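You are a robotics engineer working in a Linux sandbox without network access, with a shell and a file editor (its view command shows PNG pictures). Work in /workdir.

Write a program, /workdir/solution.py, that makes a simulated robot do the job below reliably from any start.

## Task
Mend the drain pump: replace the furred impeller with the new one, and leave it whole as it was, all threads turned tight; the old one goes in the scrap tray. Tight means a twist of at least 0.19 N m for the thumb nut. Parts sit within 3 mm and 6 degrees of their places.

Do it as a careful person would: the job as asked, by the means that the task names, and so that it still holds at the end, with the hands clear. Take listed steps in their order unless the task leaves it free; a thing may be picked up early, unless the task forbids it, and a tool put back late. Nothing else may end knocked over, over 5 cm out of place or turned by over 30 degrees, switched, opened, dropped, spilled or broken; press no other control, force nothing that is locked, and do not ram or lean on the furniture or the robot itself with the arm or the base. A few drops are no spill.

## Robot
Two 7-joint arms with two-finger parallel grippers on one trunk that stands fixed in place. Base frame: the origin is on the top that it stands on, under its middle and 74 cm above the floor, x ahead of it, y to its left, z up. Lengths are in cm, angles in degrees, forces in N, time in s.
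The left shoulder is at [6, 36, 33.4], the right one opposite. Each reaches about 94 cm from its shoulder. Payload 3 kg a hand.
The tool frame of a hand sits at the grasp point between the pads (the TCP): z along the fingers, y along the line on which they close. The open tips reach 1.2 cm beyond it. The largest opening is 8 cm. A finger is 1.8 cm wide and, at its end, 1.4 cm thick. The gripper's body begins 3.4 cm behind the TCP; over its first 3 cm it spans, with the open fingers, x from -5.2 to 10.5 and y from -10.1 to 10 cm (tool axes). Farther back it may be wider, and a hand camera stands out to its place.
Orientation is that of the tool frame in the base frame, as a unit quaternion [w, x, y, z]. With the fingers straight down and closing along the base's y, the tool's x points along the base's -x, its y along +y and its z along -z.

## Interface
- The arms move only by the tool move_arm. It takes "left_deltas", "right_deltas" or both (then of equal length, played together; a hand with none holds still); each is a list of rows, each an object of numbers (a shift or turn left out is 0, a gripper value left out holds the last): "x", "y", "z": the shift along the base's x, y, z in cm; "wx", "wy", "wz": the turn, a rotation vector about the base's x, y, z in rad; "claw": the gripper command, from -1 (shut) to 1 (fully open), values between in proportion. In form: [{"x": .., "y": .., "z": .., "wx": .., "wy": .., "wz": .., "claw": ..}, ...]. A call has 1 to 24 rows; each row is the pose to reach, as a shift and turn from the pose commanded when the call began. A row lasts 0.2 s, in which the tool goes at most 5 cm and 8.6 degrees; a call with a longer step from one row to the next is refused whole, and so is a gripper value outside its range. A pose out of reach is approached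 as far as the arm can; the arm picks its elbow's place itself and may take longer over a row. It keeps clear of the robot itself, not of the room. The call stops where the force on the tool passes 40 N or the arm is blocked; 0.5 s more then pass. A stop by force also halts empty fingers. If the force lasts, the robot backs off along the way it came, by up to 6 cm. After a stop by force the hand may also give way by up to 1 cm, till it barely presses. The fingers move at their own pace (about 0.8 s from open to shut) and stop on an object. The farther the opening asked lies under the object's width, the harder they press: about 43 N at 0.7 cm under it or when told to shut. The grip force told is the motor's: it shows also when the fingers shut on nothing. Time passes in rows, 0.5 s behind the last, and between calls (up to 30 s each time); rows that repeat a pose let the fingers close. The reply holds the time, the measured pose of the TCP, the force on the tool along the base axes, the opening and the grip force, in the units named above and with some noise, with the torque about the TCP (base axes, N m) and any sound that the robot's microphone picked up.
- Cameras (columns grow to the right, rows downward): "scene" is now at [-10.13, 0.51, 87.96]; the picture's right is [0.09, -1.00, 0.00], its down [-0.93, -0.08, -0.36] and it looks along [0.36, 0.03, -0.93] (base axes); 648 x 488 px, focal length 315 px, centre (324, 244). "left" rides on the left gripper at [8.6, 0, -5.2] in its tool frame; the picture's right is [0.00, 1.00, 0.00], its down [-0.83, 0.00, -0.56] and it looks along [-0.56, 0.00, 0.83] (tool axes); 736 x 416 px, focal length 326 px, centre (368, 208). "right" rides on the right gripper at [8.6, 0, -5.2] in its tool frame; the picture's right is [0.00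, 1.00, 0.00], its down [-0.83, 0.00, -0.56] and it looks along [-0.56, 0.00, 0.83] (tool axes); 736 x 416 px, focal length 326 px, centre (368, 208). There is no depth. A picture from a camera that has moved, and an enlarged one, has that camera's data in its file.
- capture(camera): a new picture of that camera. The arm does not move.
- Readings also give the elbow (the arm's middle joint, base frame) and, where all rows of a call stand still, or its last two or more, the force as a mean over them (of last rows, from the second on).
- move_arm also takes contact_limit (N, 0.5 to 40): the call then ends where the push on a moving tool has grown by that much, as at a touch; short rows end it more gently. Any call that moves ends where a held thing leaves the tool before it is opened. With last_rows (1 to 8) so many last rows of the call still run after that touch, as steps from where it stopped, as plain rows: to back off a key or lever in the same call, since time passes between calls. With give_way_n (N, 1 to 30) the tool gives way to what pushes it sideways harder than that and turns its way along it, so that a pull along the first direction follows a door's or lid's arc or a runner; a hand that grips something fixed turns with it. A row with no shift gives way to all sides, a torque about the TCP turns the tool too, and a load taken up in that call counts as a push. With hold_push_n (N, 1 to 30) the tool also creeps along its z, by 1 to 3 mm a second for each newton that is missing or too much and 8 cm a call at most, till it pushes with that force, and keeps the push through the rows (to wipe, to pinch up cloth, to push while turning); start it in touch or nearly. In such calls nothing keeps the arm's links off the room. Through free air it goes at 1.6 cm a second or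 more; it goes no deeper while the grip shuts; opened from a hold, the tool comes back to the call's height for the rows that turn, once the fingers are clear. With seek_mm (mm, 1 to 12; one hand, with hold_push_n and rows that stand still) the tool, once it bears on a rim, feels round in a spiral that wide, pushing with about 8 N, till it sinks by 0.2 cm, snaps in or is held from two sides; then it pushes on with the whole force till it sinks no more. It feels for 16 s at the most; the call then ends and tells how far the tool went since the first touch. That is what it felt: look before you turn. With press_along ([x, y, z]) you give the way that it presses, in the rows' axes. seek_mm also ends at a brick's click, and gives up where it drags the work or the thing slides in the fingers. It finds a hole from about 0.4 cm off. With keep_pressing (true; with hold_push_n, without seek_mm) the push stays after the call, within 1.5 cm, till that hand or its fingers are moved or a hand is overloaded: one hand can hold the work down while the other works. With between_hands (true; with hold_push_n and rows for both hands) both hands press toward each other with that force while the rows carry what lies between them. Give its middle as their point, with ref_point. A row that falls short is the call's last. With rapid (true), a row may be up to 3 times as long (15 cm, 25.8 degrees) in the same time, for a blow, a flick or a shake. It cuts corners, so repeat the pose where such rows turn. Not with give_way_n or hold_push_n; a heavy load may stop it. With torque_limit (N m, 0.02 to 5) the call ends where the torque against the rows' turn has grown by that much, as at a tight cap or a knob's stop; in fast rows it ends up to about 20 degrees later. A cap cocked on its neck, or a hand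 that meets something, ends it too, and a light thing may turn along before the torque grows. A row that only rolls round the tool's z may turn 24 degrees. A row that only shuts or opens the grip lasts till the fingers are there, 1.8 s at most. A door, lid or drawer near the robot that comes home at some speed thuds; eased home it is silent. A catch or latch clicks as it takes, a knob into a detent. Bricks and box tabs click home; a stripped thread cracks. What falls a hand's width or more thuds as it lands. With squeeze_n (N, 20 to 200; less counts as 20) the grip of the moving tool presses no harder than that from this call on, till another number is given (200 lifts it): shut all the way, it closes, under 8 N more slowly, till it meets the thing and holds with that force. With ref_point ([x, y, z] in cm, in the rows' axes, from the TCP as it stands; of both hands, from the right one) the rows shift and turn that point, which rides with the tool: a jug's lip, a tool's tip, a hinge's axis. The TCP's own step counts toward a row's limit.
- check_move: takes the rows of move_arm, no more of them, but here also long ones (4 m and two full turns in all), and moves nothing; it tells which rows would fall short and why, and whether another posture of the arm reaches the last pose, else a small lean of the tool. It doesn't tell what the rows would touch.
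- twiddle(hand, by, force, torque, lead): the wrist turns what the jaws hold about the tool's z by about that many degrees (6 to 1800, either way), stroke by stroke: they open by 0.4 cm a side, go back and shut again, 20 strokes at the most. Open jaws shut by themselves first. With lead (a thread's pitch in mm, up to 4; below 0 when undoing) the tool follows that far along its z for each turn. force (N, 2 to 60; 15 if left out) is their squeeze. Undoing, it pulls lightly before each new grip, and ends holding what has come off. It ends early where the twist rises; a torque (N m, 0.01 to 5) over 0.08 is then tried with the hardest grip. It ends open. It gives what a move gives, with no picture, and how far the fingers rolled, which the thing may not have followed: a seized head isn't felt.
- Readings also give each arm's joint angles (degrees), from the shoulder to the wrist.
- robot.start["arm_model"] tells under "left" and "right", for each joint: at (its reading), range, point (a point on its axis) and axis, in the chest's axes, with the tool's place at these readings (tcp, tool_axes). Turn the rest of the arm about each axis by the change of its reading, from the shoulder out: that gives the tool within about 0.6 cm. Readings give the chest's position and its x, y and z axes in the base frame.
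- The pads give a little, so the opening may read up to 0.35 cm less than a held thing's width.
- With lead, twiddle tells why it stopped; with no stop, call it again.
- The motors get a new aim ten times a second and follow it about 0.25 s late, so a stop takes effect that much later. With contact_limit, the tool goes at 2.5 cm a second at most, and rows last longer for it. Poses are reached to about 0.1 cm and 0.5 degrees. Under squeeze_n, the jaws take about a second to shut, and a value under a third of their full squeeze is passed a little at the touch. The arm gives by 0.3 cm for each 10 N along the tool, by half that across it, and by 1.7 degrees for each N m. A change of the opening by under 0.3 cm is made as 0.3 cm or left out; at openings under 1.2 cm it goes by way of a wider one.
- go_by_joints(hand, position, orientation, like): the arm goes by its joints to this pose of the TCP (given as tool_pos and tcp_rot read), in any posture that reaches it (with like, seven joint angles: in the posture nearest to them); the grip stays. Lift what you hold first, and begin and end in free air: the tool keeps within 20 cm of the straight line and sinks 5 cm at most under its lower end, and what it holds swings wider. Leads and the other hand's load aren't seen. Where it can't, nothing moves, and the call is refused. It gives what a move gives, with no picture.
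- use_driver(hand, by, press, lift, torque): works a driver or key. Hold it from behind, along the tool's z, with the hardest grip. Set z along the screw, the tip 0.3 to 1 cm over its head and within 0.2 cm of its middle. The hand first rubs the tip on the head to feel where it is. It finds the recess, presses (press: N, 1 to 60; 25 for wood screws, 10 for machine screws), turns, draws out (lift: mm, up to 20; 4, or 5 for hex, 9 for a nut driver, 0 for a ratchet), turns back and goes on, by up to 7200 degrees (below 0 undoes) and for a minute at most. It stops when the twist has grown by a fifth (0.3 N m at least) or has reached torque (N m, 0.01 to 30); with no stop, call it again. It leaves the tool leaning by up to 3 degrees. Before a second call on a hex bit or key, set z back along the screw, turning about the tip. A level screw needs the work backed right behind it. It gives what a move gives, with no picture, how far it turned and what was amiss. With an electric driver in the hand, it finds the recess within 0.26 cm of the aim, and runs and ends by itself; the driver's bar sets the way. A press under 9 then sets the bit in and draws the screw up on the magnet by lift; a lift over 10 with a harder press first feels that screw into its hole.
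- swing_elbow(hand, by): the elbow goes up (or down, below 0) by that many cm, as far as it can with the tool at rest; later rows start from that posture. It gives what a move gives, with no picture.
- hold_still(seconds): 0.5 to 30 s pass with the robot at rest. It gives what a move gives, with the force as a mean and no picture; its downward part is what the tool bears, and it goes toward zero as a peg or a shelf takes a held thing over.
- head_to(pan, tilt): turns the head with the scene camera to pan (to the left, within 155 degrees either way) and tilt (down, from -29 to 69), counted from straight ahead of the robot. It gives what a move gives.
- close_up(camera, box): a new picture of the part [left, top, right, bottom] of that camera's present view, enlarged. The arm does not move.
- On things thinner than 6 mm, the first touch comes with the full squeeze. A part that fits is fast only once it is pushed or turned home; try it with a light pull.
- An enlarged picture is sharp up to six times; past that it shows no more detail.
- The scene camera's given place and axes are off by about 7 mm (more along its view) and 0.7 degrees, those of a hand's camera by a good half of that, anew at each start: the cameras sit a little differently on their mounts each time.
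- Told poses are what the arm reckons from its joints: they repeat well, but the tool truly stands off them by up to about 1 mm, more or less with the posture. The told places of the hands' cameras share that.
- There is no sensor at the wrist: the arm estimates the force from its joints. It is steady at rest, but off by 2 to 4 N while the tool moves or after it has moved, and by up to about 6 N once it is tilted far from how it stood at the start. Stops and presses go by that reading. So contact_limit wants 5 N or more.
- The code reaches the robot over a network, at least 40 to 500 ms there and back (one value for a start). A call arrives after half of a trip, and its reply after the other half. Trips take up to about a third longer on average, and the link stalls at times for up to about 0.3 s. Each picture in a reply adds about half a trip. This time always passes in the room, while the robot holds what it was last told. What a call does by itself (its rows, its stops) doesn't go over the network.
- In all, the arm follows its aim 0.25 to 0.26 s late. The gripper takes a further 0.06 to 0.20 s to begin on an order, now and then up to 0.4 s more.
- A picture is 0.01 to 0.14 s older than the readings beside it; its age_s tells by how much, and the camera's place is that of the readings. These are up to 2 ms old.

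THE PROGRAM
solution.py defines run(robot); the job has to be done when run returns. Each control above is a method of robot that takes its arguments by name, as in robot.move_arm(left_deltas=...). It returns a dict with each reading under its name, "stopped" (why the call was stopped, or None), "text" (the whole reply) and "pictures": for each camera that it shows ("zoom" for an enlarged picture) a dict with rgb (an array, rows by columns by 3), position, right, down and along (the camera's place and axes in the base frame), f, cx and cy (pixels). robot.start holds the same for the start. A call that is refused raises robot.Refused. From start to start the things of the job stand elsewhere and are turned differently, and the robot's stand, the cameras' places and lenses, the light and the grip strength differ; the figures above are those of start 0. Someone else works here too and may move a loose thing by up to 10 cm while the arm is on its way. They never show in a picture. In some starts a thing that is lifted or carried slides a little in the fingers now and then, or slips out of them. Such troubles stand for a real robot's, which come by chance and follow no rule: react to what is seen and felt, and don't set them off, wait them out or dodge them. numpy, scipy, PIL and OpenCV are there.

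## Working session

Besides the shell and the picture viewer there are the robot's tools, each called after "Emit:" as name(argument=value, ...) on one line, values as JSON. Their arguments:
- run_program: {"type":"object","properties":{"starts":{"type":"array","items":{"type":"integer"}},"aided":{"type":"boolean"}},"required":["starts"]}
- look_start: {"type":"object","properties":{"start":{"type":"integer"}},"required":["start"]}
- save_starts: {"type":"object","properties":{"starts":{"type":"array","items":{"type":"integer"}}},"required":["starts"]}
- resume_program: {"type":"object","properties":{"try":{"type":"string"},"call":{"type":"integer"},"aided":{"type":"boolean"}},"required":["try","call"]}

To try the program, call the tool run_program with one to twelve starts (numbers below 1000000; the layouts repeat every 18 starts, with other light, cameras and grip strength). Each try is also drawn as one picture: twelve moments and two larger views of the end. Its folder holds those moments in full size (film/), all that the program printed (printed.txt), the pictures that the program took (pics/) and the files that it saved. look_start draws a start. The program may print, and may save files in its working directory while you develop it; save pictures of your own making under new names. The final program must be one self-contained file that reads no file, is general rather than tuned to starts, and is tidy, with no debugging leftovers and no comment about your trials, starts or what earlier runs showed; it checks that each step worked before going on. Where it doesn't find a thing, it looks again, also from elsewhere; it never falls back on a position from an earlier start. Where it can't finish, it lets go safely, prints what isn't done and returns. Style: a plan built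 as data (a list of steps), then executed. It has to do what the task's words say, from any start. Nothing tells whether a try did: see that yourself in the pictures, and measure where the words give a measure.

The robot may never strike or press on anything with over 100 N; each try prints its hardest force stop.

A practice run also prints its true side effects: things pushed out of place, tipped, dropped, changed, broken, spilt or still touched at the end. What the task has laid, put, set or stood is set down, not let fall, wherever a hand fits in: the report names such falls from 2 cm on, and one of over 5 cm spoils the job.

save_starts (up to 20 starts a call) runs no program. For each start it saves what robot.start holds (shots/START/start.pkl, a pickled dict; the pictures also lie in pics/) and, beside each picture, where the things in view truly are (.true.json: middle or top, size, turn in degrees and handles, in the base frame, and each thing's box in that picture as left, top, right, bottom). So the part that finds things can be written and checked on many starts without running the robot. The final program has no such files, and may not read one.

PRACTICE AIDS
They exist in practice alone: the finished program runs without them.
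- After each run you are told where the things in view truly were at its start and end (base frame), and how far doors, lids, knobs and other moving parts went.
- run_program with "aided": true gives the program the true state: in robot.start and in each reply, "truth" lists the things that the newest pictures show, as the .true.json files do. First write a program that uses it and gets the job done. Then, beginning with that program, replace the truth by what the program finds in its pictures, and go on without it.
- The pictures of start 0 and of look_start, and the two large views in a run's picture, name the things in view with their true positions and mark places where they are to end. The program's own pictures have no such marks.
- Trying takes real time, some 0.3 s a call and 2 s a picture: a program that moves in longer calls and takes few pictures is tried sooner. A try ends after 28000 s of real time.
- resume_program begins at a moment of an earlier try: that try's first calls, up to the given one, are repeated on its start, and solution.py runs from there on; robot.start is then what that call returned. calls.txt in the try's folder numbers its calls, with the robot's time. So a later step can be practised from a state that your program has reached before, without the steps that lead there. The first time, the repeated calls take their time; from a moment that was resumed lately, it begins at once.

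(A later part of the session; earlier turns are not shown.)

Emit:
run_program(starts=[180,181,182,183,184,185,186,187,188,189,190,191])

```text
start 180: the program ran to its end; ended at 998 s after 476 calls; force stops 0; side effects: none; picture: runs/052_start180/film.png
truly, at the start (base frame, cm): new impeller middle [27.7, -6.1, 1.3], turned -73.0 degrees; pump housing middle [24.4, 7.0, 9.9], turned -90.0 degrees; clamp plate middle [26.0, 7.0, 11.6], turned -90.0 degrees; thumb nut middle [26.0, 11.6, 11.8], turned -90.0 degrees; thumb nut middle [26.0, 2.4, 11.8], turned -90.0 degrees; scrap tray top [17.4, 22.6, 0.4], turned -74.0 degrees; pump spares box middle [59.0, -43.0, 6.0], turned -99.0 degrees; drain pump leaflet middle [48.5, 3.0, 13.3], turned -82.0 degrees
truly, at the end (base frame, cm): new impeller middle [26.0, 7.0, 9.0], turned -90.0 degrees; pump housing middle [24.4, 7.0, 9.9], turned -90.0 degrees; clamp plate middle [26.1, 6.9, 11.6], turned -90.0 degrees; thumb nut middle [26.0, 11.6, 11.8], turned -50.0 degrees; thumb nut middle [26.0, 2.4, 11.8], turned 179.0 degrees; furred impeller middle [19.7, 20.2, 1.7], turned -44.0 degrees; scrap tray top [17.4, 22.6, 0.4], turned -74.0 degrees
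take off clamp plate: the right arm was stopped: stopped in row 5 (right hand): the held thing left the tool; the commanded pose is now the measured one
The pump is mended.

start 181: the program ran to its end; ended at 931 s after 425 calls; force stops 0; side effects: none; picture: runs/052_start181/film.png
truly, at the start (base frame, cm): new impeller middle [19.0, 18.6, 1.3], turned -126.0 degrees; pump housing middle [24.4, 2.0, 9.9], turned -90.0 degrees; clamp plate middle [26.0, 2.0, 11.6], turned -90.0 degrees; thumb nut middle [26.0, 6.6, 11.8], turned -90.0 degrees; thumb nut middle [26.0, -2.6, 11.8], turned -90.0 degrees; scrap tray top [36.2, 20.7, 0.4], turned -129.0 degrees; drain pump leaflet middle [58.0, 2.8, 13.3], turned -97.0 degrees
truly, at the end (base frame, cm): new impeller middle [26.0, 2.0, 9.0], turned -89.0 degrees; pump housing middle [24.4, 2.0, 9.9], turned -91.0 degrees; clamp plate middle [26.0, 1.9, 11.6], turned -90.0 degrees; thumb nut middle [26.0, 6.6, 11.8], turned -145.0 degrees; thumb nut middle [26.0, -2.6, 11.8], turned -137.0 degrees; furred impeller middle [36.5, 20.3, 1.7], turned -73.0 degrees; scrap tray top [36.2, 20.7, 0.4], turned -129.0 degrees
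The pump is mended.

start 182: the program ran to its end; ended at 1000 s after 552 calls; force stops 0; side effects: none; picture: runs/052_start182/film.png
truly, at the start (base frame, cm): new impeller middle [23.9, -19.5, 1.3], turned 52.0 degrees; pump housing middle [37.0, -23.8, 9.9], turned -45.0 degrees; clamp plate middle [38.2, -22.6, 11.6], turned -45.0 degrees; thumb nut middle [34.9, -19.4, 11.8], turned -45.0 degrees; thumb nut middle [41.4, -25.9, 11.8], turned -45.0 degrees; drain pump leaflet middle [67.6, -7.8, 13.3], turned -35.0 degrees
truly, at the end (base frame, cm): pump housing middle [37.1, -23.7, 9.9], turned -45.0 degrees; clamp plate middle [38.2, -22.6, 11.6], turned -46.0 degrees; thumb nut middle [34.9, -19.4, 11.8], turned -114.0 degrees; thumb nut middle [41.4, -25.9, 11.8], turned -136.0 degrees; furred impeller middle [14.3, -9.0, 1.7], turned 20.0 degrees; scrap tray top [12.5, -7.4, 0.4], turned -42.0 degrees
seat pump housing: the pump housing catches on the way down
The pump is mended.

start 183: the program ran to its end; ended at 1011 s after 543 calls; force stops 0; side effects: none; picture: runs/052_start183/film.png
truly, at the start (base frame, cm): new impeller middle [12.0, 16.5, 1.3], turned -49.0 degrees; pump housing middle [24.4, 7.0, 9.9], turned -90.0 degrees; clamp plate middle [26.0, 7.0, 11.6], turned -90.0 degrees; thumb nut middle [26.0, 11.6, 11.8], turned -90.0 degrees; thumb nut middle [26.0, 2.4, 11.8], turned -90.0 degrees; scrap tray top [28.7, 30.9, 0.4], turned 162.0 degrees; drain pump leaflet middle [48.8, 17.2, 13.3], turned -90.0 degrees; scrap tray middle [28.7, 30.9, 1.5], turned 162.0 degrees
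truly, at the end (base frame, cm): new impeller middle [26.0, 7.0, 9.0], turned -30.0 degrees; pump housing middle [24.3, 7.0, 9.9], turned -91.0 degrees; clamp plate middle [25.9, 6.9, 11.6], turned -90.0 degrees; thumb nut middle [26.0, 11.6, 11.8], turned -153.0 degrees; thumb nut middle [26.0, 2.4, 11.8], turned -46.0 degrees; furred impeller middle [28.9, 31.4, 1.7], turned 45.0 degrees; scrap tray top [28.7, 30.9, 0.4], turned 162.0 degrees
The pump is mended.

start 184: the program ran to its end; ended at 1095 s after 504 calls; force stops 0; side effects: none; picture: runs/052_start184/film.png
truly, at the start (base frame, cm): new impeller middle [19.5, 17.2, 1.3], turned -96.0 degrees; pump housing middle [29.4, 2.0, 9.9], turned -90.0 degrees; clamp plate middle [31.0, 2.0, 11.6], turned -90.0 degrees; thumb nut middle [31.0, 6.6, 11.8], turned -90.0 degrees; thumb nut middle [31.0, -2.6, 11.8], turned -90.0 degrees; drain pump leaflet middle [54.7, -8.5, 13.3], turned -73.0 degrees; scrap tray middle [43.7, 22.5, 1.5], turned -6.0 degrees
truly, at the end (base frame, cm): new impeller middle [31.0, 2.0, 9.0], turned -90.0 degrees; pump housing middle [29.4, 2.0, 9.9], turned -91.0 degrees; clamp plate middle [31.0, 1.9, 11.6], turned -89.0 degrees; thumb nut middle [31.0, 6.6, 11.8], turned 97.0 degrees; thumb nut middle [31.0, -2.6, 11.8], turned -170.0 degrees; furred impeller middle [40.6, 23.3, 1.7], turned 143.0 degrees; scrap tray top [43.7, 22.5, 0.4], turned -6.0 degrees
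seat pump housing: the pump housing catches on the way down
The pump is mended.

start 185: the program ran to its end; ended at 517 s after 463 calls; force stops 0; side effects: none; picture: runs/052_start185/film.png
truly, at the start (base frame, cm): new impeller middle [4.7, -9.8, 1.3], turned -49.0 degrees; pump housing middle [11.6, -1.7, 9.9], turned -135.0 degrees; clamp plate middle [12.7, -2.8, 11.6], turned -135.0 degrees; thumb nut middle [16.0, 0.4, 11.8], turned -135.0 degrees; thumb nut middle [9.5, -6.1, 11.8], turned -135.0 degrees; scrap tray top [31.9, 11.3, 0.4], turned 77.0 degrees; drain pump leaflet middle [39.5, -18.1, 13.3], turned -150.0 degrees; scrap tray middle [31.9, 11.3, 1.5], turned 77.0 degrees
truly, at the end (base frame, cm): new impeller middle [4.7, -9.8, 1.3], turned -49.0 degrees; pump housing middle [11.6, -1.7, 9.9], turned -135.0 degrees; clamp plate middle [12.7, -2.8, 11.6], turned -134.0 degrees; thumb nut middle [30.7, -2.7, 0.7], turned -148.0 degrees; thumb nut middle [-23.4, -12.0, 0.7], turned -149.0 degrees; scrap tray top [31.9, 11.3, 0.4], turned 77.0 degrees
take off clamp plate: the right arm can't get out of the way
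take off clamp plate: the right arm can't get out of the way
take off clamp plate: the right arm can't get out of the way
take off clamp plate: the right arm can't get out of the way
take off clamp plate: the right arm can't get out of the way
take off clamp plate: the right arm can't get out of the way
take off clamp plate: the right arm can't get out of the way
Not done: take off clamp plate, take off pump housing, look at scrap tray, scrap furred impeller, look at new impeller, press on new impeller, seat pump housing, seat clamp plate, screw on left nut, screw on right nut, stand clear

start 186: the program ran to its end; ended at 1451 s after 762 calls; force stops 0; side effects: none; picture: runs/052_start186/film.png
truly, at the start (base frame, cm): pump housing middle [19.4, -3.0, 9.9], turned -90.0 degrees; clamp plate middle [21.0, -3.0, 11.6], turned -90.0 degrees; thumb nut middle [21.0, 1.6, 11.8], turned -90.0 degrees; thumb nut middle [21.0, -7.6, 11.8], turned -90.0 degrees; scrap tray top [34.7, 18.6, 0.4], turned 46.0 degrees; drain pump leaflet middle [51.2, -16.0, 13.3], turned -79.0 degrees; scrap tray middle [34.7, 18.6, 1.5], turned 46.0 degrees
truly, at the end (base frame, cm): pump housing middle [19.4, -3.0, 9.9], turned -91.0 degrees; clamp plate middle [21.1, -3.1, 11.6], turned -90.0 degrees; thumb nut middle [21.0, 1.6, 11.8], turned -138.0 degrees; thumb nut middle [21.0, -7.6, 11.8], turned -45.0 degrees; furred impeller middle [35.1, 18.3, 1.7], turned 16.0 degrees; scrap tray top [34.7, 18.6, 0.4], turned 46.0 degrees
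take off pump housing: the left arm was stopped: stopped in row 17 (left hand): the held thing left the tool; the commanded pose is now the measured one
screw on right nut: the left arm was stopped: stopped in row 9 (left hand): the held thing left the tool; the commanded pose is now the measured one
screw on right nut: the left arm was stopped: stopped in row 1 (left hand): the held thing left the tool; the commanded pose is now the measured one
The pump is mended.

start 187: the program ran to its end; ended at 874 s after 464 calls; force stops 0; side effects: none; picture: runs/052_start187/film.png
truly, at the start (base frame, cm): new impeller middle [34.5, 4.3, 1.3], turned -129.0 degrees; pump housing middle [29.4, 17.0, 9.9], turned -90.0 degrees; clamp plate middle [31.0, 17.0, 11.6], turned -90.0 degrees; thumb nut middle [31.0, 21.6, 11.8], turned -90.0 degrees; thumb nut middle [31.0, 12.4, 11.8], turned -90.0 degrees; scrap tray top [26.6, 34.2, 0.4], turned -91.0 degrees; drain pump leaflet middle [50.0, 10.1, 13.3], turned -95.0 degrees; scrap tray middle [26.6, 34.2, 1.5], turned -91.0 degrees
truly, at the end (base frame, cm): new impeller middle [31.0, 17.0, 9.0], turned 30.0 degrees; pump housing middle [29.4, 16.9, 9.9], turned -90.0 degrees; clamp plate middle [31.0, 16.9, 11.6], turned -90.0 degrees; thumb nut middle [31.0, 21.6, 11.8], turned -148.0 degrees; thumb nut middle [31.0, 12.4, 11.8], turned -124.0 degrees; furred impeller middle [28.1, 34.1, 1.7], turned -34.0 degrees; scrap tray top [26.6, 34.2, 0.4], turned -91.0 degrees
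The pump is mended.

start 188: the program ran to its end; ended at 814 s after 450 calls; force stops 0; side effects: none; picture: runs/052_start188/film.png
truly, at the start (base frame, cm): new impeller middle [19.2, 16.9, 1.3], turned -76.0 degrees; pump housing middle [29.4, 7.0, 9.9], turned -90.0 degrees; clamp plate middle [31.0, 7.0, 11.6], turned -90.0 degrees; thumb nut middle [31.0, 11.6, 11.8], turned -90.0 degrees; thumb nut middle [31.0, 2.4, 11.8], turned -90.0 degrees; scrap tray top [49.6, 35.2, 0.4], turned -122.0 degrees; drain pump leaflet middle [54.0, -2.1, 13.3], turned -88.0 degrees; scrap tray middle [49.6, 35.2, 1.5], turned -122.0 degrees; pump spares box middle [64.0, -43.0, 6.0], turned -99.0 degrees
truly, at the end (base frame, cm): new impeller middle [31.0, 7.0, 9.0], turned -90.0 degrees; pump housing middle [29.4, 7.0, 9.9], turned -90.0 degrees; clamp plate middle [31.1, 6.9, 11.6], turned -90.0 degrees; thumb nut middle [31.0, 11.6, 11.8], turned 96.0 degrees; thumb nut middle [31.0, 2.4, 11.8], turned -162.0 degrees; furred impeller middle [48.6, 35.9, 1.7], turned -123.0 degrees; scrap tray top [49.6, 35.2, 0.4], turned -122.0 degrees
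The pump is mended.

start 189: the program ran to its end; ended at 1230 s after 605 calls; force stops 0; side effects: none; picture: runs/052_start189/film.png
truly, at the start (base frame, cm): new impeller middle [35.3, 18.1, 1.3], turned -10.0 degrees; pump housing middle [29.4, 7.0, 9.9], turned -90.0 degrees; clamp plate middle [31.0, 7.0, 11.6], turned -90.0 degrees; thumb nut middle [31.0, 11.6, 11.8], turned -90.0 degrees; thumb nut middle [31.0, 2.4, 11.8], turned -90.0 degrees; drain pump leaflet middle [56.9, 19.4, 13.3], turned -78.0 degrees
truly, at the end (base frame, cm): new impeller middle [31.0, 7.0, 9.0], turned 90.0 degrees; pump housing middle [29.4, 7.0, 9.9], turned -90.0 degrees; clamp plate middle [31.0, 6.9, 11.6], turned -89.0 degrees; thumb nut middle [31.0, 11.6, 11.8], turned -148.0 degrees; thumb nut middle [31.0, 2.4, 11.8], turned -167.0 degrees; furred impeller middle [17.4, 13.3, 1.7], turned -67.0 degrees; scrap tray top [17.2, 13.9, 0.4], turned 113.0 degrees
unscrew left nut: the right arm was stopped: stopped in row 4 (right hand): the held thing left the tool; the commanded pose is now the measured one
press on new impeller: the new impeller isn't between the fingers
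The pump is mended.

start 190: the program ran to its end; ended at 847 s after 445 calls; force stops 0; side effects: none; picture: runs/052_start190/film.png
truly, at the start (base frame, cm): new impeller middle [34.4, -5.1, 1.3], turned 150.0 degrees; pump housing middle [29.4, 7.0, 9.9], turned -90.0 degrees; clamp plate middle [31.0, 7.0, 11.6], turned -90.0 degrees; thumb nut middle [31.0, 11.6, 11.8], turned -90.0 degrees; thumb nut middle [31.0, 2.4, 11.8], turned -90.0 degrees; scrap tray top [14.8, 16.1, 0.4], turned 18.0 degrees; drain pump leaflet middle [57.5, 9.4, 13.3], turned -106.0 degrees
truly, at the end (base frame, cm): new impeller middle [31.0, 7.0, 9.0], turned 90.0 degrees; pump housing middle [29.4, 7.0, 9.9], turned -90.0 degrees; clamp plate middle [30.9, 6.9, 11.6], turned -90.0 degrees; thumb nut middle [31.0, 11.6, 11.8], turned -144.0 degrees; thumb nut middle [31.0, 2.4, 11.8], turned -158.0 degrees; furred impeller middle [15.0, 14.8, 1.7], turned -73.0 degrees; scrap tray top [14.8, 16.1, 0.4], turned 18.0 degrees
The pump is mended.

start 191: the program ran to its end; ended at 1127 s after 478 calls; force stops 0; side effects: none; picture: runs/052_start191/film.png
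truly, at the start (base frame, cm): new impeller middle [22.9, 22.8, 1.3], turned -39.0 degrees; pump housing middle [29.4, 7.0, 9.9], turned -90.0 degrees; clamp plate middle [31.0, 7.0, 11.6], turned -90.0 degrees; thumb nut middle [31.0, 11.6, 11.8], turned -90.0 degrees; thumb nut middle [31.0, 2.4, 11.8], turned -90.0 degrees; scrap tray top [42.6, 19.6, 0.4], turned 45.0 degrees; drain pump leaflet middle [66.2, 12.4, 13.3], turned -92.0 degrees; scrap tray middle [42.6, 19.6, 1.5], turned 45.0 degrees
truly, at the end (base frame, cm): new impeller middle [31.0, 7.0, 9.0], turned -90.0 degrees; pump housing middle [29.4, 7.0, 9.9], turned -90.0 degrees; clamp plate middle [30.9, 6.9, 11.6], turned -90.0 degrees; thumb nut middle [31.0, 11.6, 11.8], turned -128.0 degrees; thumb nut middle [31.0, 2.4, 11.8], turned -163.0 degrees; furred impeller middle [42.8, 19.3, 1.7], turned -82.0 degrees; scrap tray top [42.6, 19.6, 0.4], turned 45.0 degrees
seat clamp plate: the right arm was stopped: stopped in row 3 (right hand): the held thing left the tool; the commanded pose is now the measured one
The pump is mended.
```

```bash
cd /workdir
awk '/==== unscrew right nut/{f=1} f' runs/052_start185/log.txt | grep -v "best_fit\|sweep\| pic" > /tmp/l185.txt; wc -l /tmp/l185.txt; n=$(grep -n "'contact_limit': 10" /tmp/l185.txt | tail -1 | cut -d: -f1); tail -n +$((n-1)) /tmp/l185.txt | cut -c1-175 | awk '/ ck /{c++; if(c>3 && c%12) next} !/ ck /{c=0} {print}' | head -70
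```

```text
154 /tmp/l185.txt
[194 356s]   mv r 2  [9.44, -6.22, 13.62] F [-0.2, -0.8, 0.6] Tz 0.02 w 2.4 g 42.8 j [71, -19, 16, -138] e 66  
[195 358s]   mv r 5 {'contact_limit': 10} [9.41, -6.17, 16.17] F [0.0, -1.2, -1.9] Tz -0.01 w 2.4 g 43.4 j [70, -25, 18, -139] e 65  
[196 359s]   mv r 3  [9.4, -6.23, 19.68] F [-0.5, -0.9, -1.6] Tz -0.08 w 2.4 g 43.1 j [70, -33, 17, -139] e 64  
[198 368s]   mv r 24  [-23.36, -11.99, 25.98] F [0.1, -1.0, -0.8] Tz 0.08 w 2.4 g 43.0 j [68, -65, 67, 18] e 50  
[199 370s]   mv r 6  [-23.32, -11.96, 7.96] F [-0.4, -0.9, 0.6] Tz 0.03 w 2.4 g 43.1 j [55, -62, 101, 9] e 47  
[200 370s] check_hold right nut askew=True (-0.24 -0.00 1.62 y78.3 l179.8) cpu0.1
[200 370s] bring_over right nut None ('(-23.29 -11.93 0.00 y180.0 l0.0)', array([78.,  0.,  0.])) cpu2.4
[201 373s]   mv r 8 {'contact_limit': 6} [-23.32, -12.14, 4.31] F [-0.5, -0.3, 0.1] Tz 0.05 w 2.4 g 42.6 j [51, -62, 108, 7] e 46  
[202 377s]   mv r 16 {'contact_limit': 6} [-23.38, -12.15, 1.54] F [0.2, -1.8, 3.3] Tz 0.17 w 2.4 g 43.2 j [48, -65, 113, 5] e 44  
[203 378s]   mv r 1  [-23.38, -12.15, 1.53] F [-0.26, -0.91, -0.61] Tz 0.16 w 3.0 g 0.1 j [48, -65, 113, 5] e 44  
[204 380s]   mv r 5  [-23.36, -12.19, 7.4] F [-0.5, -0.3, -2.3] Tz -0.09 w 3.0 g 0.0 j [55, -61, 102, 9] e 47  
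[207 387s]   mv r 15  [-20.65, -11.93, 23.15] F [-0.9, -0.6, -1.5] Tz -0.01 w 7.97 g 0.1 j [20, 32, 122, -10] e 63  
[211 393s]   mv r 18  [-27.12, -5.3, 21.8] F [-0.5, -0.4, 0.6] Tz 0.0 w 7.97 g 0.0 j [34, 26, 103, -138] e 63  
[262 395s]   ck right hand would fall short: row 23, 24 (row 23: joint 3, 7 at its end (1 is at the shoulder); short by 0.5 cm and 4.0 degrees; another posture of the arm reac
[263 395s]   ck right hand would fall short: row 23, 24 (row 23: joint 3, 7 at its end (1 is at the shoulder); short by 0.5 cm and 4.0 degrees; another posture of the arm reac
[264 395s]   ck right hand would fall short: row 23, 24 (row 23: joint 3, 7 at its end (1 is at the shoulder); short by 1.6 cm and 4.0 degrees; another posture of the arm reac
[273 395s]   ck right hand would fall short: row 23, 24 (row 23: joint 3, 7 at its end (1 is at the shoulder); short by 2.1 cm and 2.0 degrees; another posture of the arm reac
[275 413s]   mv r 24  [-25.18, -11.92, 22.79] F [0.3, 0.7, -0.7] Tz 0.0 w 7.97 g 0.1 j [0, 15, 141, 25] e 66  
[276 416s]   mv r 9  [-24.55, -14.14, 23.11] F [-0.7, 1.1, -0.3] Tz 0.08 w 7.97 g 0.0 j [-3, 25, 141, 82] e 65  
[277 416s] see_fallen right nut reach15 0.78 (-23.40 -12.13 -0.01 y0.5 l0.0) TRUE [] cpu8.6
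[280 430s]   mv r 18  [-22.85, -12.14, 8.91] F [-0.7, -1.0, -0.1] Tz -0.01 w 7.97 g 0.1 j [10, -6, 134, -50] e 64  
[284 436s]   mv r 18  [-23.68, -11.71, 8.95] F [-1.0, 0.3, -0.9] Tz -0.03 w 7.97 g 0.1 j [0, -6, 144, -168] e 64  
[288 443s]   mv r 24  [-23.61, -12.39, 8.91] F [-0.5, -0.2, -1.3] Tz -0.11 w 7.97 g 0.0 j [39, -17, 112, -11] e 63  
[289 445s]   mv r 7  [-23.51, -12.59, 8.88] F [-0.7, 0.3, -0.8] Tz 0.04 w 7.97 g 0.0 j [46, -24, 107, 28] e 61  
[290 445s] see_fallen right nut reach3 0.97 (-23.38 -12.09 0.00 y0.7 l0.0) TRUE [] cpu1.1
[290 445s] note_lie right nut (-23.38 -12.09 0.00 y179.7 l0.0) on None cpu0.0
[290 445s] ==== take_off clamp plate
[316 452s] !!!! TROUBLE the right arm can't get out of the way
[317 458s]   mv r 1  [-23.53, -12.6, 8.89] F [-1.14, 0.8, -0.42] Tz 0.07 w 7.97 g 0.1 j [1, -5, 144, 58] e 64  
[318 461s]   mv r 12 {'contact_limit': 15} [-23.5, -12.63, 14.86] F [-1.4, -1.2, -1.1] Tz -0.04 w 7.97 g 0.2 j [-1, 10, 140, 76] e 66  
[318 461s] ==== take_off clamp plate
[337 462s] !!!! TROUBLE the right arm can't get out of the way
[338 468s]   mv r 1  [-23.51, -12.63, 14.85] F [-1.31, -1.26, -1.13] Tz -0.03 w 7.97 g 0.1 j [-1, 10, 140, 76] e 66  
[339 471s]   mv r 11 {'contact_limit': 15} [-23.5, -12.56, 20.02] F [-0.2, -0.9, -0.3] Tz 0.04 w 7.97 g 0.1 j [-4, 20, 143, 80] e 65  
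[339 471s] ==== take_off clamp plate
[358 473s] !!!! TROUBLE the right arm can't get out of the way
[359 478s]   mv r 1  [-23.5, -12.57, 20.0] F [-1.19, -0.85, -0.98] Tz -0.09 w 7.97 g 0.1 j [-18, 18, 158, 74] e 66  
[360 479s]   mv r 1 {'contact_limit': 15} [-23.51, -12.6, 20.55] F [-0.5, 0.6, -1.6] Tz -0.16 w 7.97 g 0.1 j [-18, 19, 158, 75] e 66  
[360 479s] ==== take_off clamp plate
[379 480s] !!!! TROUBLE the right arm can't get out of the way
[380 486s]   mv r 1  [-23.51, -12.6, 20.54] F [-0.38, 0.65, -1.49] Tz -0.17 w 7.97 g 0.1 j [-18, 19, 158, 75] e 66  
[381 487s]   mv r 1 {'contact_limit': 15} [-23.5, -12.61, 21.03] F [-0.7, 0.3, -1.4] Tz -0.08 w 7.97 g 0.0 j [-15, 20, 155, 76] e 66  
[381 487s] ==== take_off clamp plate
[400 488s] !!!! TROUBLE the right arm can't get out of the way
[401 494s]   mv r 1  [-23.51, -12.61, 21.02] F [-0.64, 0.16, -1.55] Tz -0.08 w 7.97 g 0.0 j [-15, 20, 155, 76] e 66  
[402 495s]   mv r 1 {'contact_limit': 15} [-23.48, -12.6, 21.48] F [-0.2, 0.5, -0.4] Tz -0.06 w 7.97 g 0.1 j [-13, 21, 153, 77] e 66  
[402 495s] ==== take_off clamp plate
[421 496s] !!!! TROUBLE the right arm can't get out of the way
[422 502s]   mv r 1  [-23.48, -12.59, 21.49] F [-0.06, 0.59, -0.48] Tz -0.05 w 7.97 g 0.1 j [-13, 21, 153, 77] e 66  
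[423 503s]   mv r 1 {'contact_limit': 15} [-23.47, -12.61, 22.0] F [-0.1, 0.5, -0.1] Tz 0.02 w 7.97 g 0.0 j [-13, 22, 153, 77] e 66  
[423 503s] ==== take_off clamp plate
[442 504s] !!!! TROUBLE the right arm can't get out of the way
[443 510s]   mv r 1  [-23.46, -12.62, 21.98] F [-0.24, 0.39, -0.01] Tz 0.02 w 7.97 g 0.1 j [-13, 22, 153, 77] e 66  
[444 511s]   mv r 1 {'contact_limit': 15} [-23.48, -12.65, 22.55] F [-1.6, 0.2, 0.0] Tz -0.07 w 7.97 g 0.1 j [-10, 23, 150, 79] e 65  
```

```bash
cd /workdir && for r in 050_start113 050_start131 050_start149 042_start77 042_start95; do echo "== $r"; grep "bring_over\|go_over\|SHOVE" runs/$r/log.txt | cut -c1-130 | sed 's/ cpu.*//; s/array//' | uniq | head -14; grep -c " ck " runs/$r/log.txt; done
```

```text
== 050_start113
[27 70s] go_over left nut ('left', 0, ([-120.,   -0.,    0.]), 0)
[73 164s] bring_over left nut None ('(30.72 -2.84 0.00 y-150.0 l0.0)', ([-74.,   1.,  -0.]))
[111 244s] go_over right nut ('right', 0, ([150.,  -0.,   0.]), 0)
[199 387s] bring_over right nut None ('(42.78 6.12 0.00 y-90.0 l0.0)', ([168.,   1.,  -0.]))
[225 438s] go_over clamp plate ('right', 0, ([45.,  0.,  0.]), 0)
[235 456s] bring_over clamp plate None ('(48.81 15.18 0.00 y30.0 l0.0)', ([120.,   0.,   0.]))
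[242 471s] go_over pump housing ('right', 0, ([165.,  -0.,  -0.]), 0)
[252 488s] bring_over pump housing None ('(36.81 27.14 0.00 y-90.0 l0.0)', ([117.,   0.,  -0.]))
[262 510s] go_over furred impeller ('right', 0, ([165.,  -0.,   0.]), 0)
[272 524s] bring_over furred impeller scrap tray ('(32.20 10.83 0.40 y-101.7 l0.0)', ([109.,   0.,   0.]))
[354 585s] go_over new impeller ('left', 0, ([-90.,  30.,  -0.]), 0)
[361 597s] bring_over new impeller pump None
[365 612s] bring_over new impeller None ('(48.81 30.12 0.00 y-60.0 l0.0)', ([-135.,   31.,   -0.]))
[372 627s] go_over new impeller ('left', 0, ([-120.,   -0.,    0.]), 0)
8
== 050_start131
[27 70s] go_over left nut ('left', 0, ([-120.,   -0.,    0.]), 0)
[73 161s] bring_over left nut None ('(30.73 -2.79 0.00 y-150.0 l0.0)', ([-74.,   1.,  -0.]))
[111 239s] go_over right nut ('right', 0, ([150.,  -0.,   0.]), 0)
[199 378s] bring_over right nut None ('(42.70 6.13 -0.00 y-120.0 l0.0)', ([139.,   1.,   0.]))
[225 427s] go_over clamp plate ('right', 0, ([45.,  0.,  0.]), 0)
[235 445s] bring_over clamp plate None ('(48.71 15.17 0.00 y30.0 l0.0)', ([120.,   0.,   0.]))
[242 459s] go_over pump housing ('right', 0, ([165.,  -0.,  -0.]), 0)
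[252 477s] bring_over pump housing None ('(36.71 27.13 0.00 y-90.0 l0.0)', ([119.,   0.,  -0.]))
[262 498s] go_over furred impeller ('right', 0, ([165.,  -0.,  -0.]), 0)
[272 512s] bring_over furred impeller scrap tray ('(32.23 10.96 0.40 y-73.7 l0.0)', ([137.,  -0.,   1.]))
[295 535s] go_over new impeller False
[295 535s] SHOVE new impeller (4.65 -9.72 -0.00 y26.7 l0.0)
[364 667s] go_over new impeller ('left', 2, ([-84.,  25.,   0.]), 0)
[371 679s] bring_over new impeller pump None
20
== 050_start149
[27 69s] go_over left nut ('left', 0, ([-120.,   -0.,    0.]), 0)
[71 160s] bring_over left nut None ('(33.75 -2.84 0.00 y-150.0 l0.0)', ([-74.,   1.,   0.]))
[109 227s] go_over right nut ('right', 0, ([150.,  -0.,   0.]), 0)
[199 365s] bring_over right nut None ('(27.73 0.12 0.00 y150.0 l0.0)', ([48.,  1., -0.]))
[226 415s] go_over clamp plate ('right', 0, ([45., -0.,  0.]), 0)
[236 432s] bring_over clamp plate None ('(48.72 9.13 0.00 y-30.0 l0.0)', ([60.,  0., -0.]))
[243 447s] go_over pump housing ('right', 0, ([165.,  -0.,  -0.]), 0)
[274 509s] go_over pump housing ('right', 0, ([165.,  -0.,   0.]), 0)
[284 526s] bring_over pump housing None ('(36.80 27.11 0.00 y-90.0 l0.0)', ([119.,  -0.,   0.]))
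[294 546s] go_over furred impeller ('right', 0, ([165.,  -0.,  -0.]), 0)
[304 560s] bring_over furred impeller scrap tray ('(32.16 11.07 0.40 y-79.3 l0.0)', ([131.,  -0.,  -0.]))
[336 609s] go_over new impeller ('left', 0, ([-94.,  30.,   0.]), 0)
[343 621s] bring_over new impeller pump None
[349 636s] bring_over new impeller None ('(48.74 30.13 0.00 y0.0 l0.0)', ([-135.,   30.,    0.]))
10
== 042_start77
[27 65s] go_over left nut ('left', 0, ([-120.,   -0.,    0.]), 0)
[71 154s] bring_over left nut None ('(30.73 -2.85 0.00 y-150.0 l0.0)', ([-74.,   1.,  -0.]))
[109 229s] go_over right nut ('right', 0, ([150.,  -0.,   0.]), 0)
[199 363s] bring_over right nut None ('(42.70 6.18 0.00 y-90.0 l0.0)', ([168.,   1.,   0.]))
[228 414s] go_over clamp plate ('right', 0, ([45., -0.,  0.]), 0)
[238 431s] bring_over clamp plate None ('(48.70 15.17 0.00 y30.0 l0.0)', ([120.,  -0.,   0.]))
[265 484s] go_over pump housing ('right', 0, ([165.,  -0.,  -0.]), 0)
[275 501s] bring_over pump housing None ('(36.70 27.19 0.00 y-90.0 l0.0)', ([118.,   0.,  -0.]))
[285 521s] go_over furred impeller ('right', 0, ([165.,  -0.,  -0.]), 0)
[295 534s] bring_over furred impeller scrap tray ('(32.22 10.91 0.40 y-73.7 l0.0)', ([137.,   0.,  -0.]))
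[363 584s] go_over new impeller ('left', 0, ([-94.,  30.,  -0.]), 0)
[370 595s] bring_over new impeller pump None
[374 609s] bring_over new impeller None ('(48.69 30.21 0.00 y-60.0 l0.0)', ([-132.,   26.,    1.]))
[401 674s] go_over new impeller ('left', 0, ([-148.,   -0.,    0.]), 0)
6
== 042_start95
[27 70s] go_over left nut ('left', 0, ([-120.,    0.,    0.]), 0)
[73 168s] bring_over left nut None ('(33.67 -2.83 0.00 y-150.0 l0.0)', ([-75.,   1.,   0.]))
[111 251s] go_over right nut ('right', 0, ([150.,  -0.,   0.]), 0)
[201 404s] bring_over right nut None ('(27.77 -2.88 0.00 y-120.0 l0.0)', ([138.,   0.,  -0.]))
[227 468s] go_over clamp plate ('right', 0, ([45.,  0.,  0.]), 0)
[237 487s] bring_over clamp plate None ('(48.73 9.16 0.00 y-30.0 l0.0)', ([60., -0.,  0.]))
[244 503s] go_over pump housing ('right', 0, ([165.,  -0.,  -0.]), 0)
[254 522s] bring_over pump housing None ('(36.78 27.12 0.00 y-90.0 l0.0)', ([119.,   0.,   0.]))
[264 544s] go_over furred impeller ('right', 0, ([165.,  -0.,  -0.]), 0)
[274 559s] bring_over furred impeller scrap tray ('(32.25 11.06 0.40 y-71.7 l0.0)', ([138.,  -0.,   0.]))
[291 583s] go_over new impeller False
[291 583s] SHOVE new impeller (4.75 -9.85 -0.00 y-20.4 l0.0)
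[321 674s] go_over new impeller False
[321 674s] SHOVE new impeller (5.33 -10.12 0.00 y49.9 l0.0)
7
```

```bash
cd /workdir && ls && ls my my/p && wc -l my/p/*.py && md5sum my/final_candidate.py solution.py && cat my/spots.py
```

```text
my
pics
runs
shots
solution.py
start0
my:
P1.pkl
P3.pkl
b1.py
b2.py
b3.py
b4.py
b5.py
b6.py
b7.py
b8.py
brief.sh
bundle.py
crop.py
dev.py
ed.py
fall.py
final_candidate.py
fix1.pkl
ik.py
lg.sh
lib0.py
m0.png
m1.png
m2.png
make.py
mkresume.py
mont.py
o1.py
o2.py
o3.py
o4.py
o5.py
o6.py
o7.py
o8.py
o9.py
off.py
p
p_v1
reach.py
show.py
sol.py
spots.py
t_drop.py
t_log.py
t_res.py
t_survey.py
t_x.py
tr.sh
v.png
v2.png
vis.py
way.sh
zone.py

my/p:
a_geometry.py
b_things.py
c_vision.py
d_arm.py
e_bench.py
f_job.py
  226 my/p/a_geometry.py
  178 my/p/b_things.py
  205 my/p/c_vision.py
  257 my/p/d_arm.py
  378 my/p/e_bench.py
  506 my/p/f_job.py
 1750 total
05e83c97d6ef5fc59157c5d70295eebe  my/final_candidate.py
c47b4c707ac1cc67aeadd51d0fd5c879  solution.py
"""spots.py : the set-aside spots (pump frame) that the model picks in each layout"""
from zone import *
for n in map(int,sys.argv[1].split(',')):
    job=bench(n); job.bareness=lambda views,places,radius: 1.0*((np.abs(apply(inverse(job.pump.T),places)[:,0]-8)<38)&(places[:,0]>-5))
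    tools=job.pump.T@np.array([pose((0,0,NUT_SEAT),pointing_down(y)) for y in range(0,360,15)])
    arm=min(job.arms,key=lambda a:job.effort(a,tools,4,[job.pump]).clip(0,30).mean()); out=[]
    for part in job.parts[:4]:
        part.grip=part.grips[0]; own=grasp_costs(part); o=np.isfinite(own); opts=[]
        for a in job.arms:
            c=own+25*(a is not arm); c[o]+=job.effort_to_work(a,part.T@part.grip.grasps[o],part,job.pump); opts.append((c.min(),a,c.argmin()))
        _,arm,k=min(opts,key=lambda x:x[0]); arm.T=arm.aim=raised(part.T@part.grip.grasps[k],6); part.carrier,part.offset=arm,inverse(part.grip.grasps[k])
        def bring(part,places,carrier,extra):
            c=extra.copy(); o=np.isfinite(c); e=np.zeros(len(c)); e[o]=job.effort_to_work(arm,(places@inverse(part.offset))[o],part,None); b=(c+e).argmin()
            x,y=apply(inverse(job.pump.T),places[b][:3,3])[:2]; out.append(f'{arm.side[0]}({x:3.0f},{y:3.0f}) e{e[b]:2.0f}'); return places[b]@inverse(part.offset)
        job.bring_over=bring; job.put=lambda part,tool,c: part.stand(tool@part.offset)
        job.set_aside(part)
    print(f'{n:2d} gap {(inverse(job.pump.T)@job.leaflet.T)[0,3]:.0f}',*out,sep='  ',flush=True)
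```

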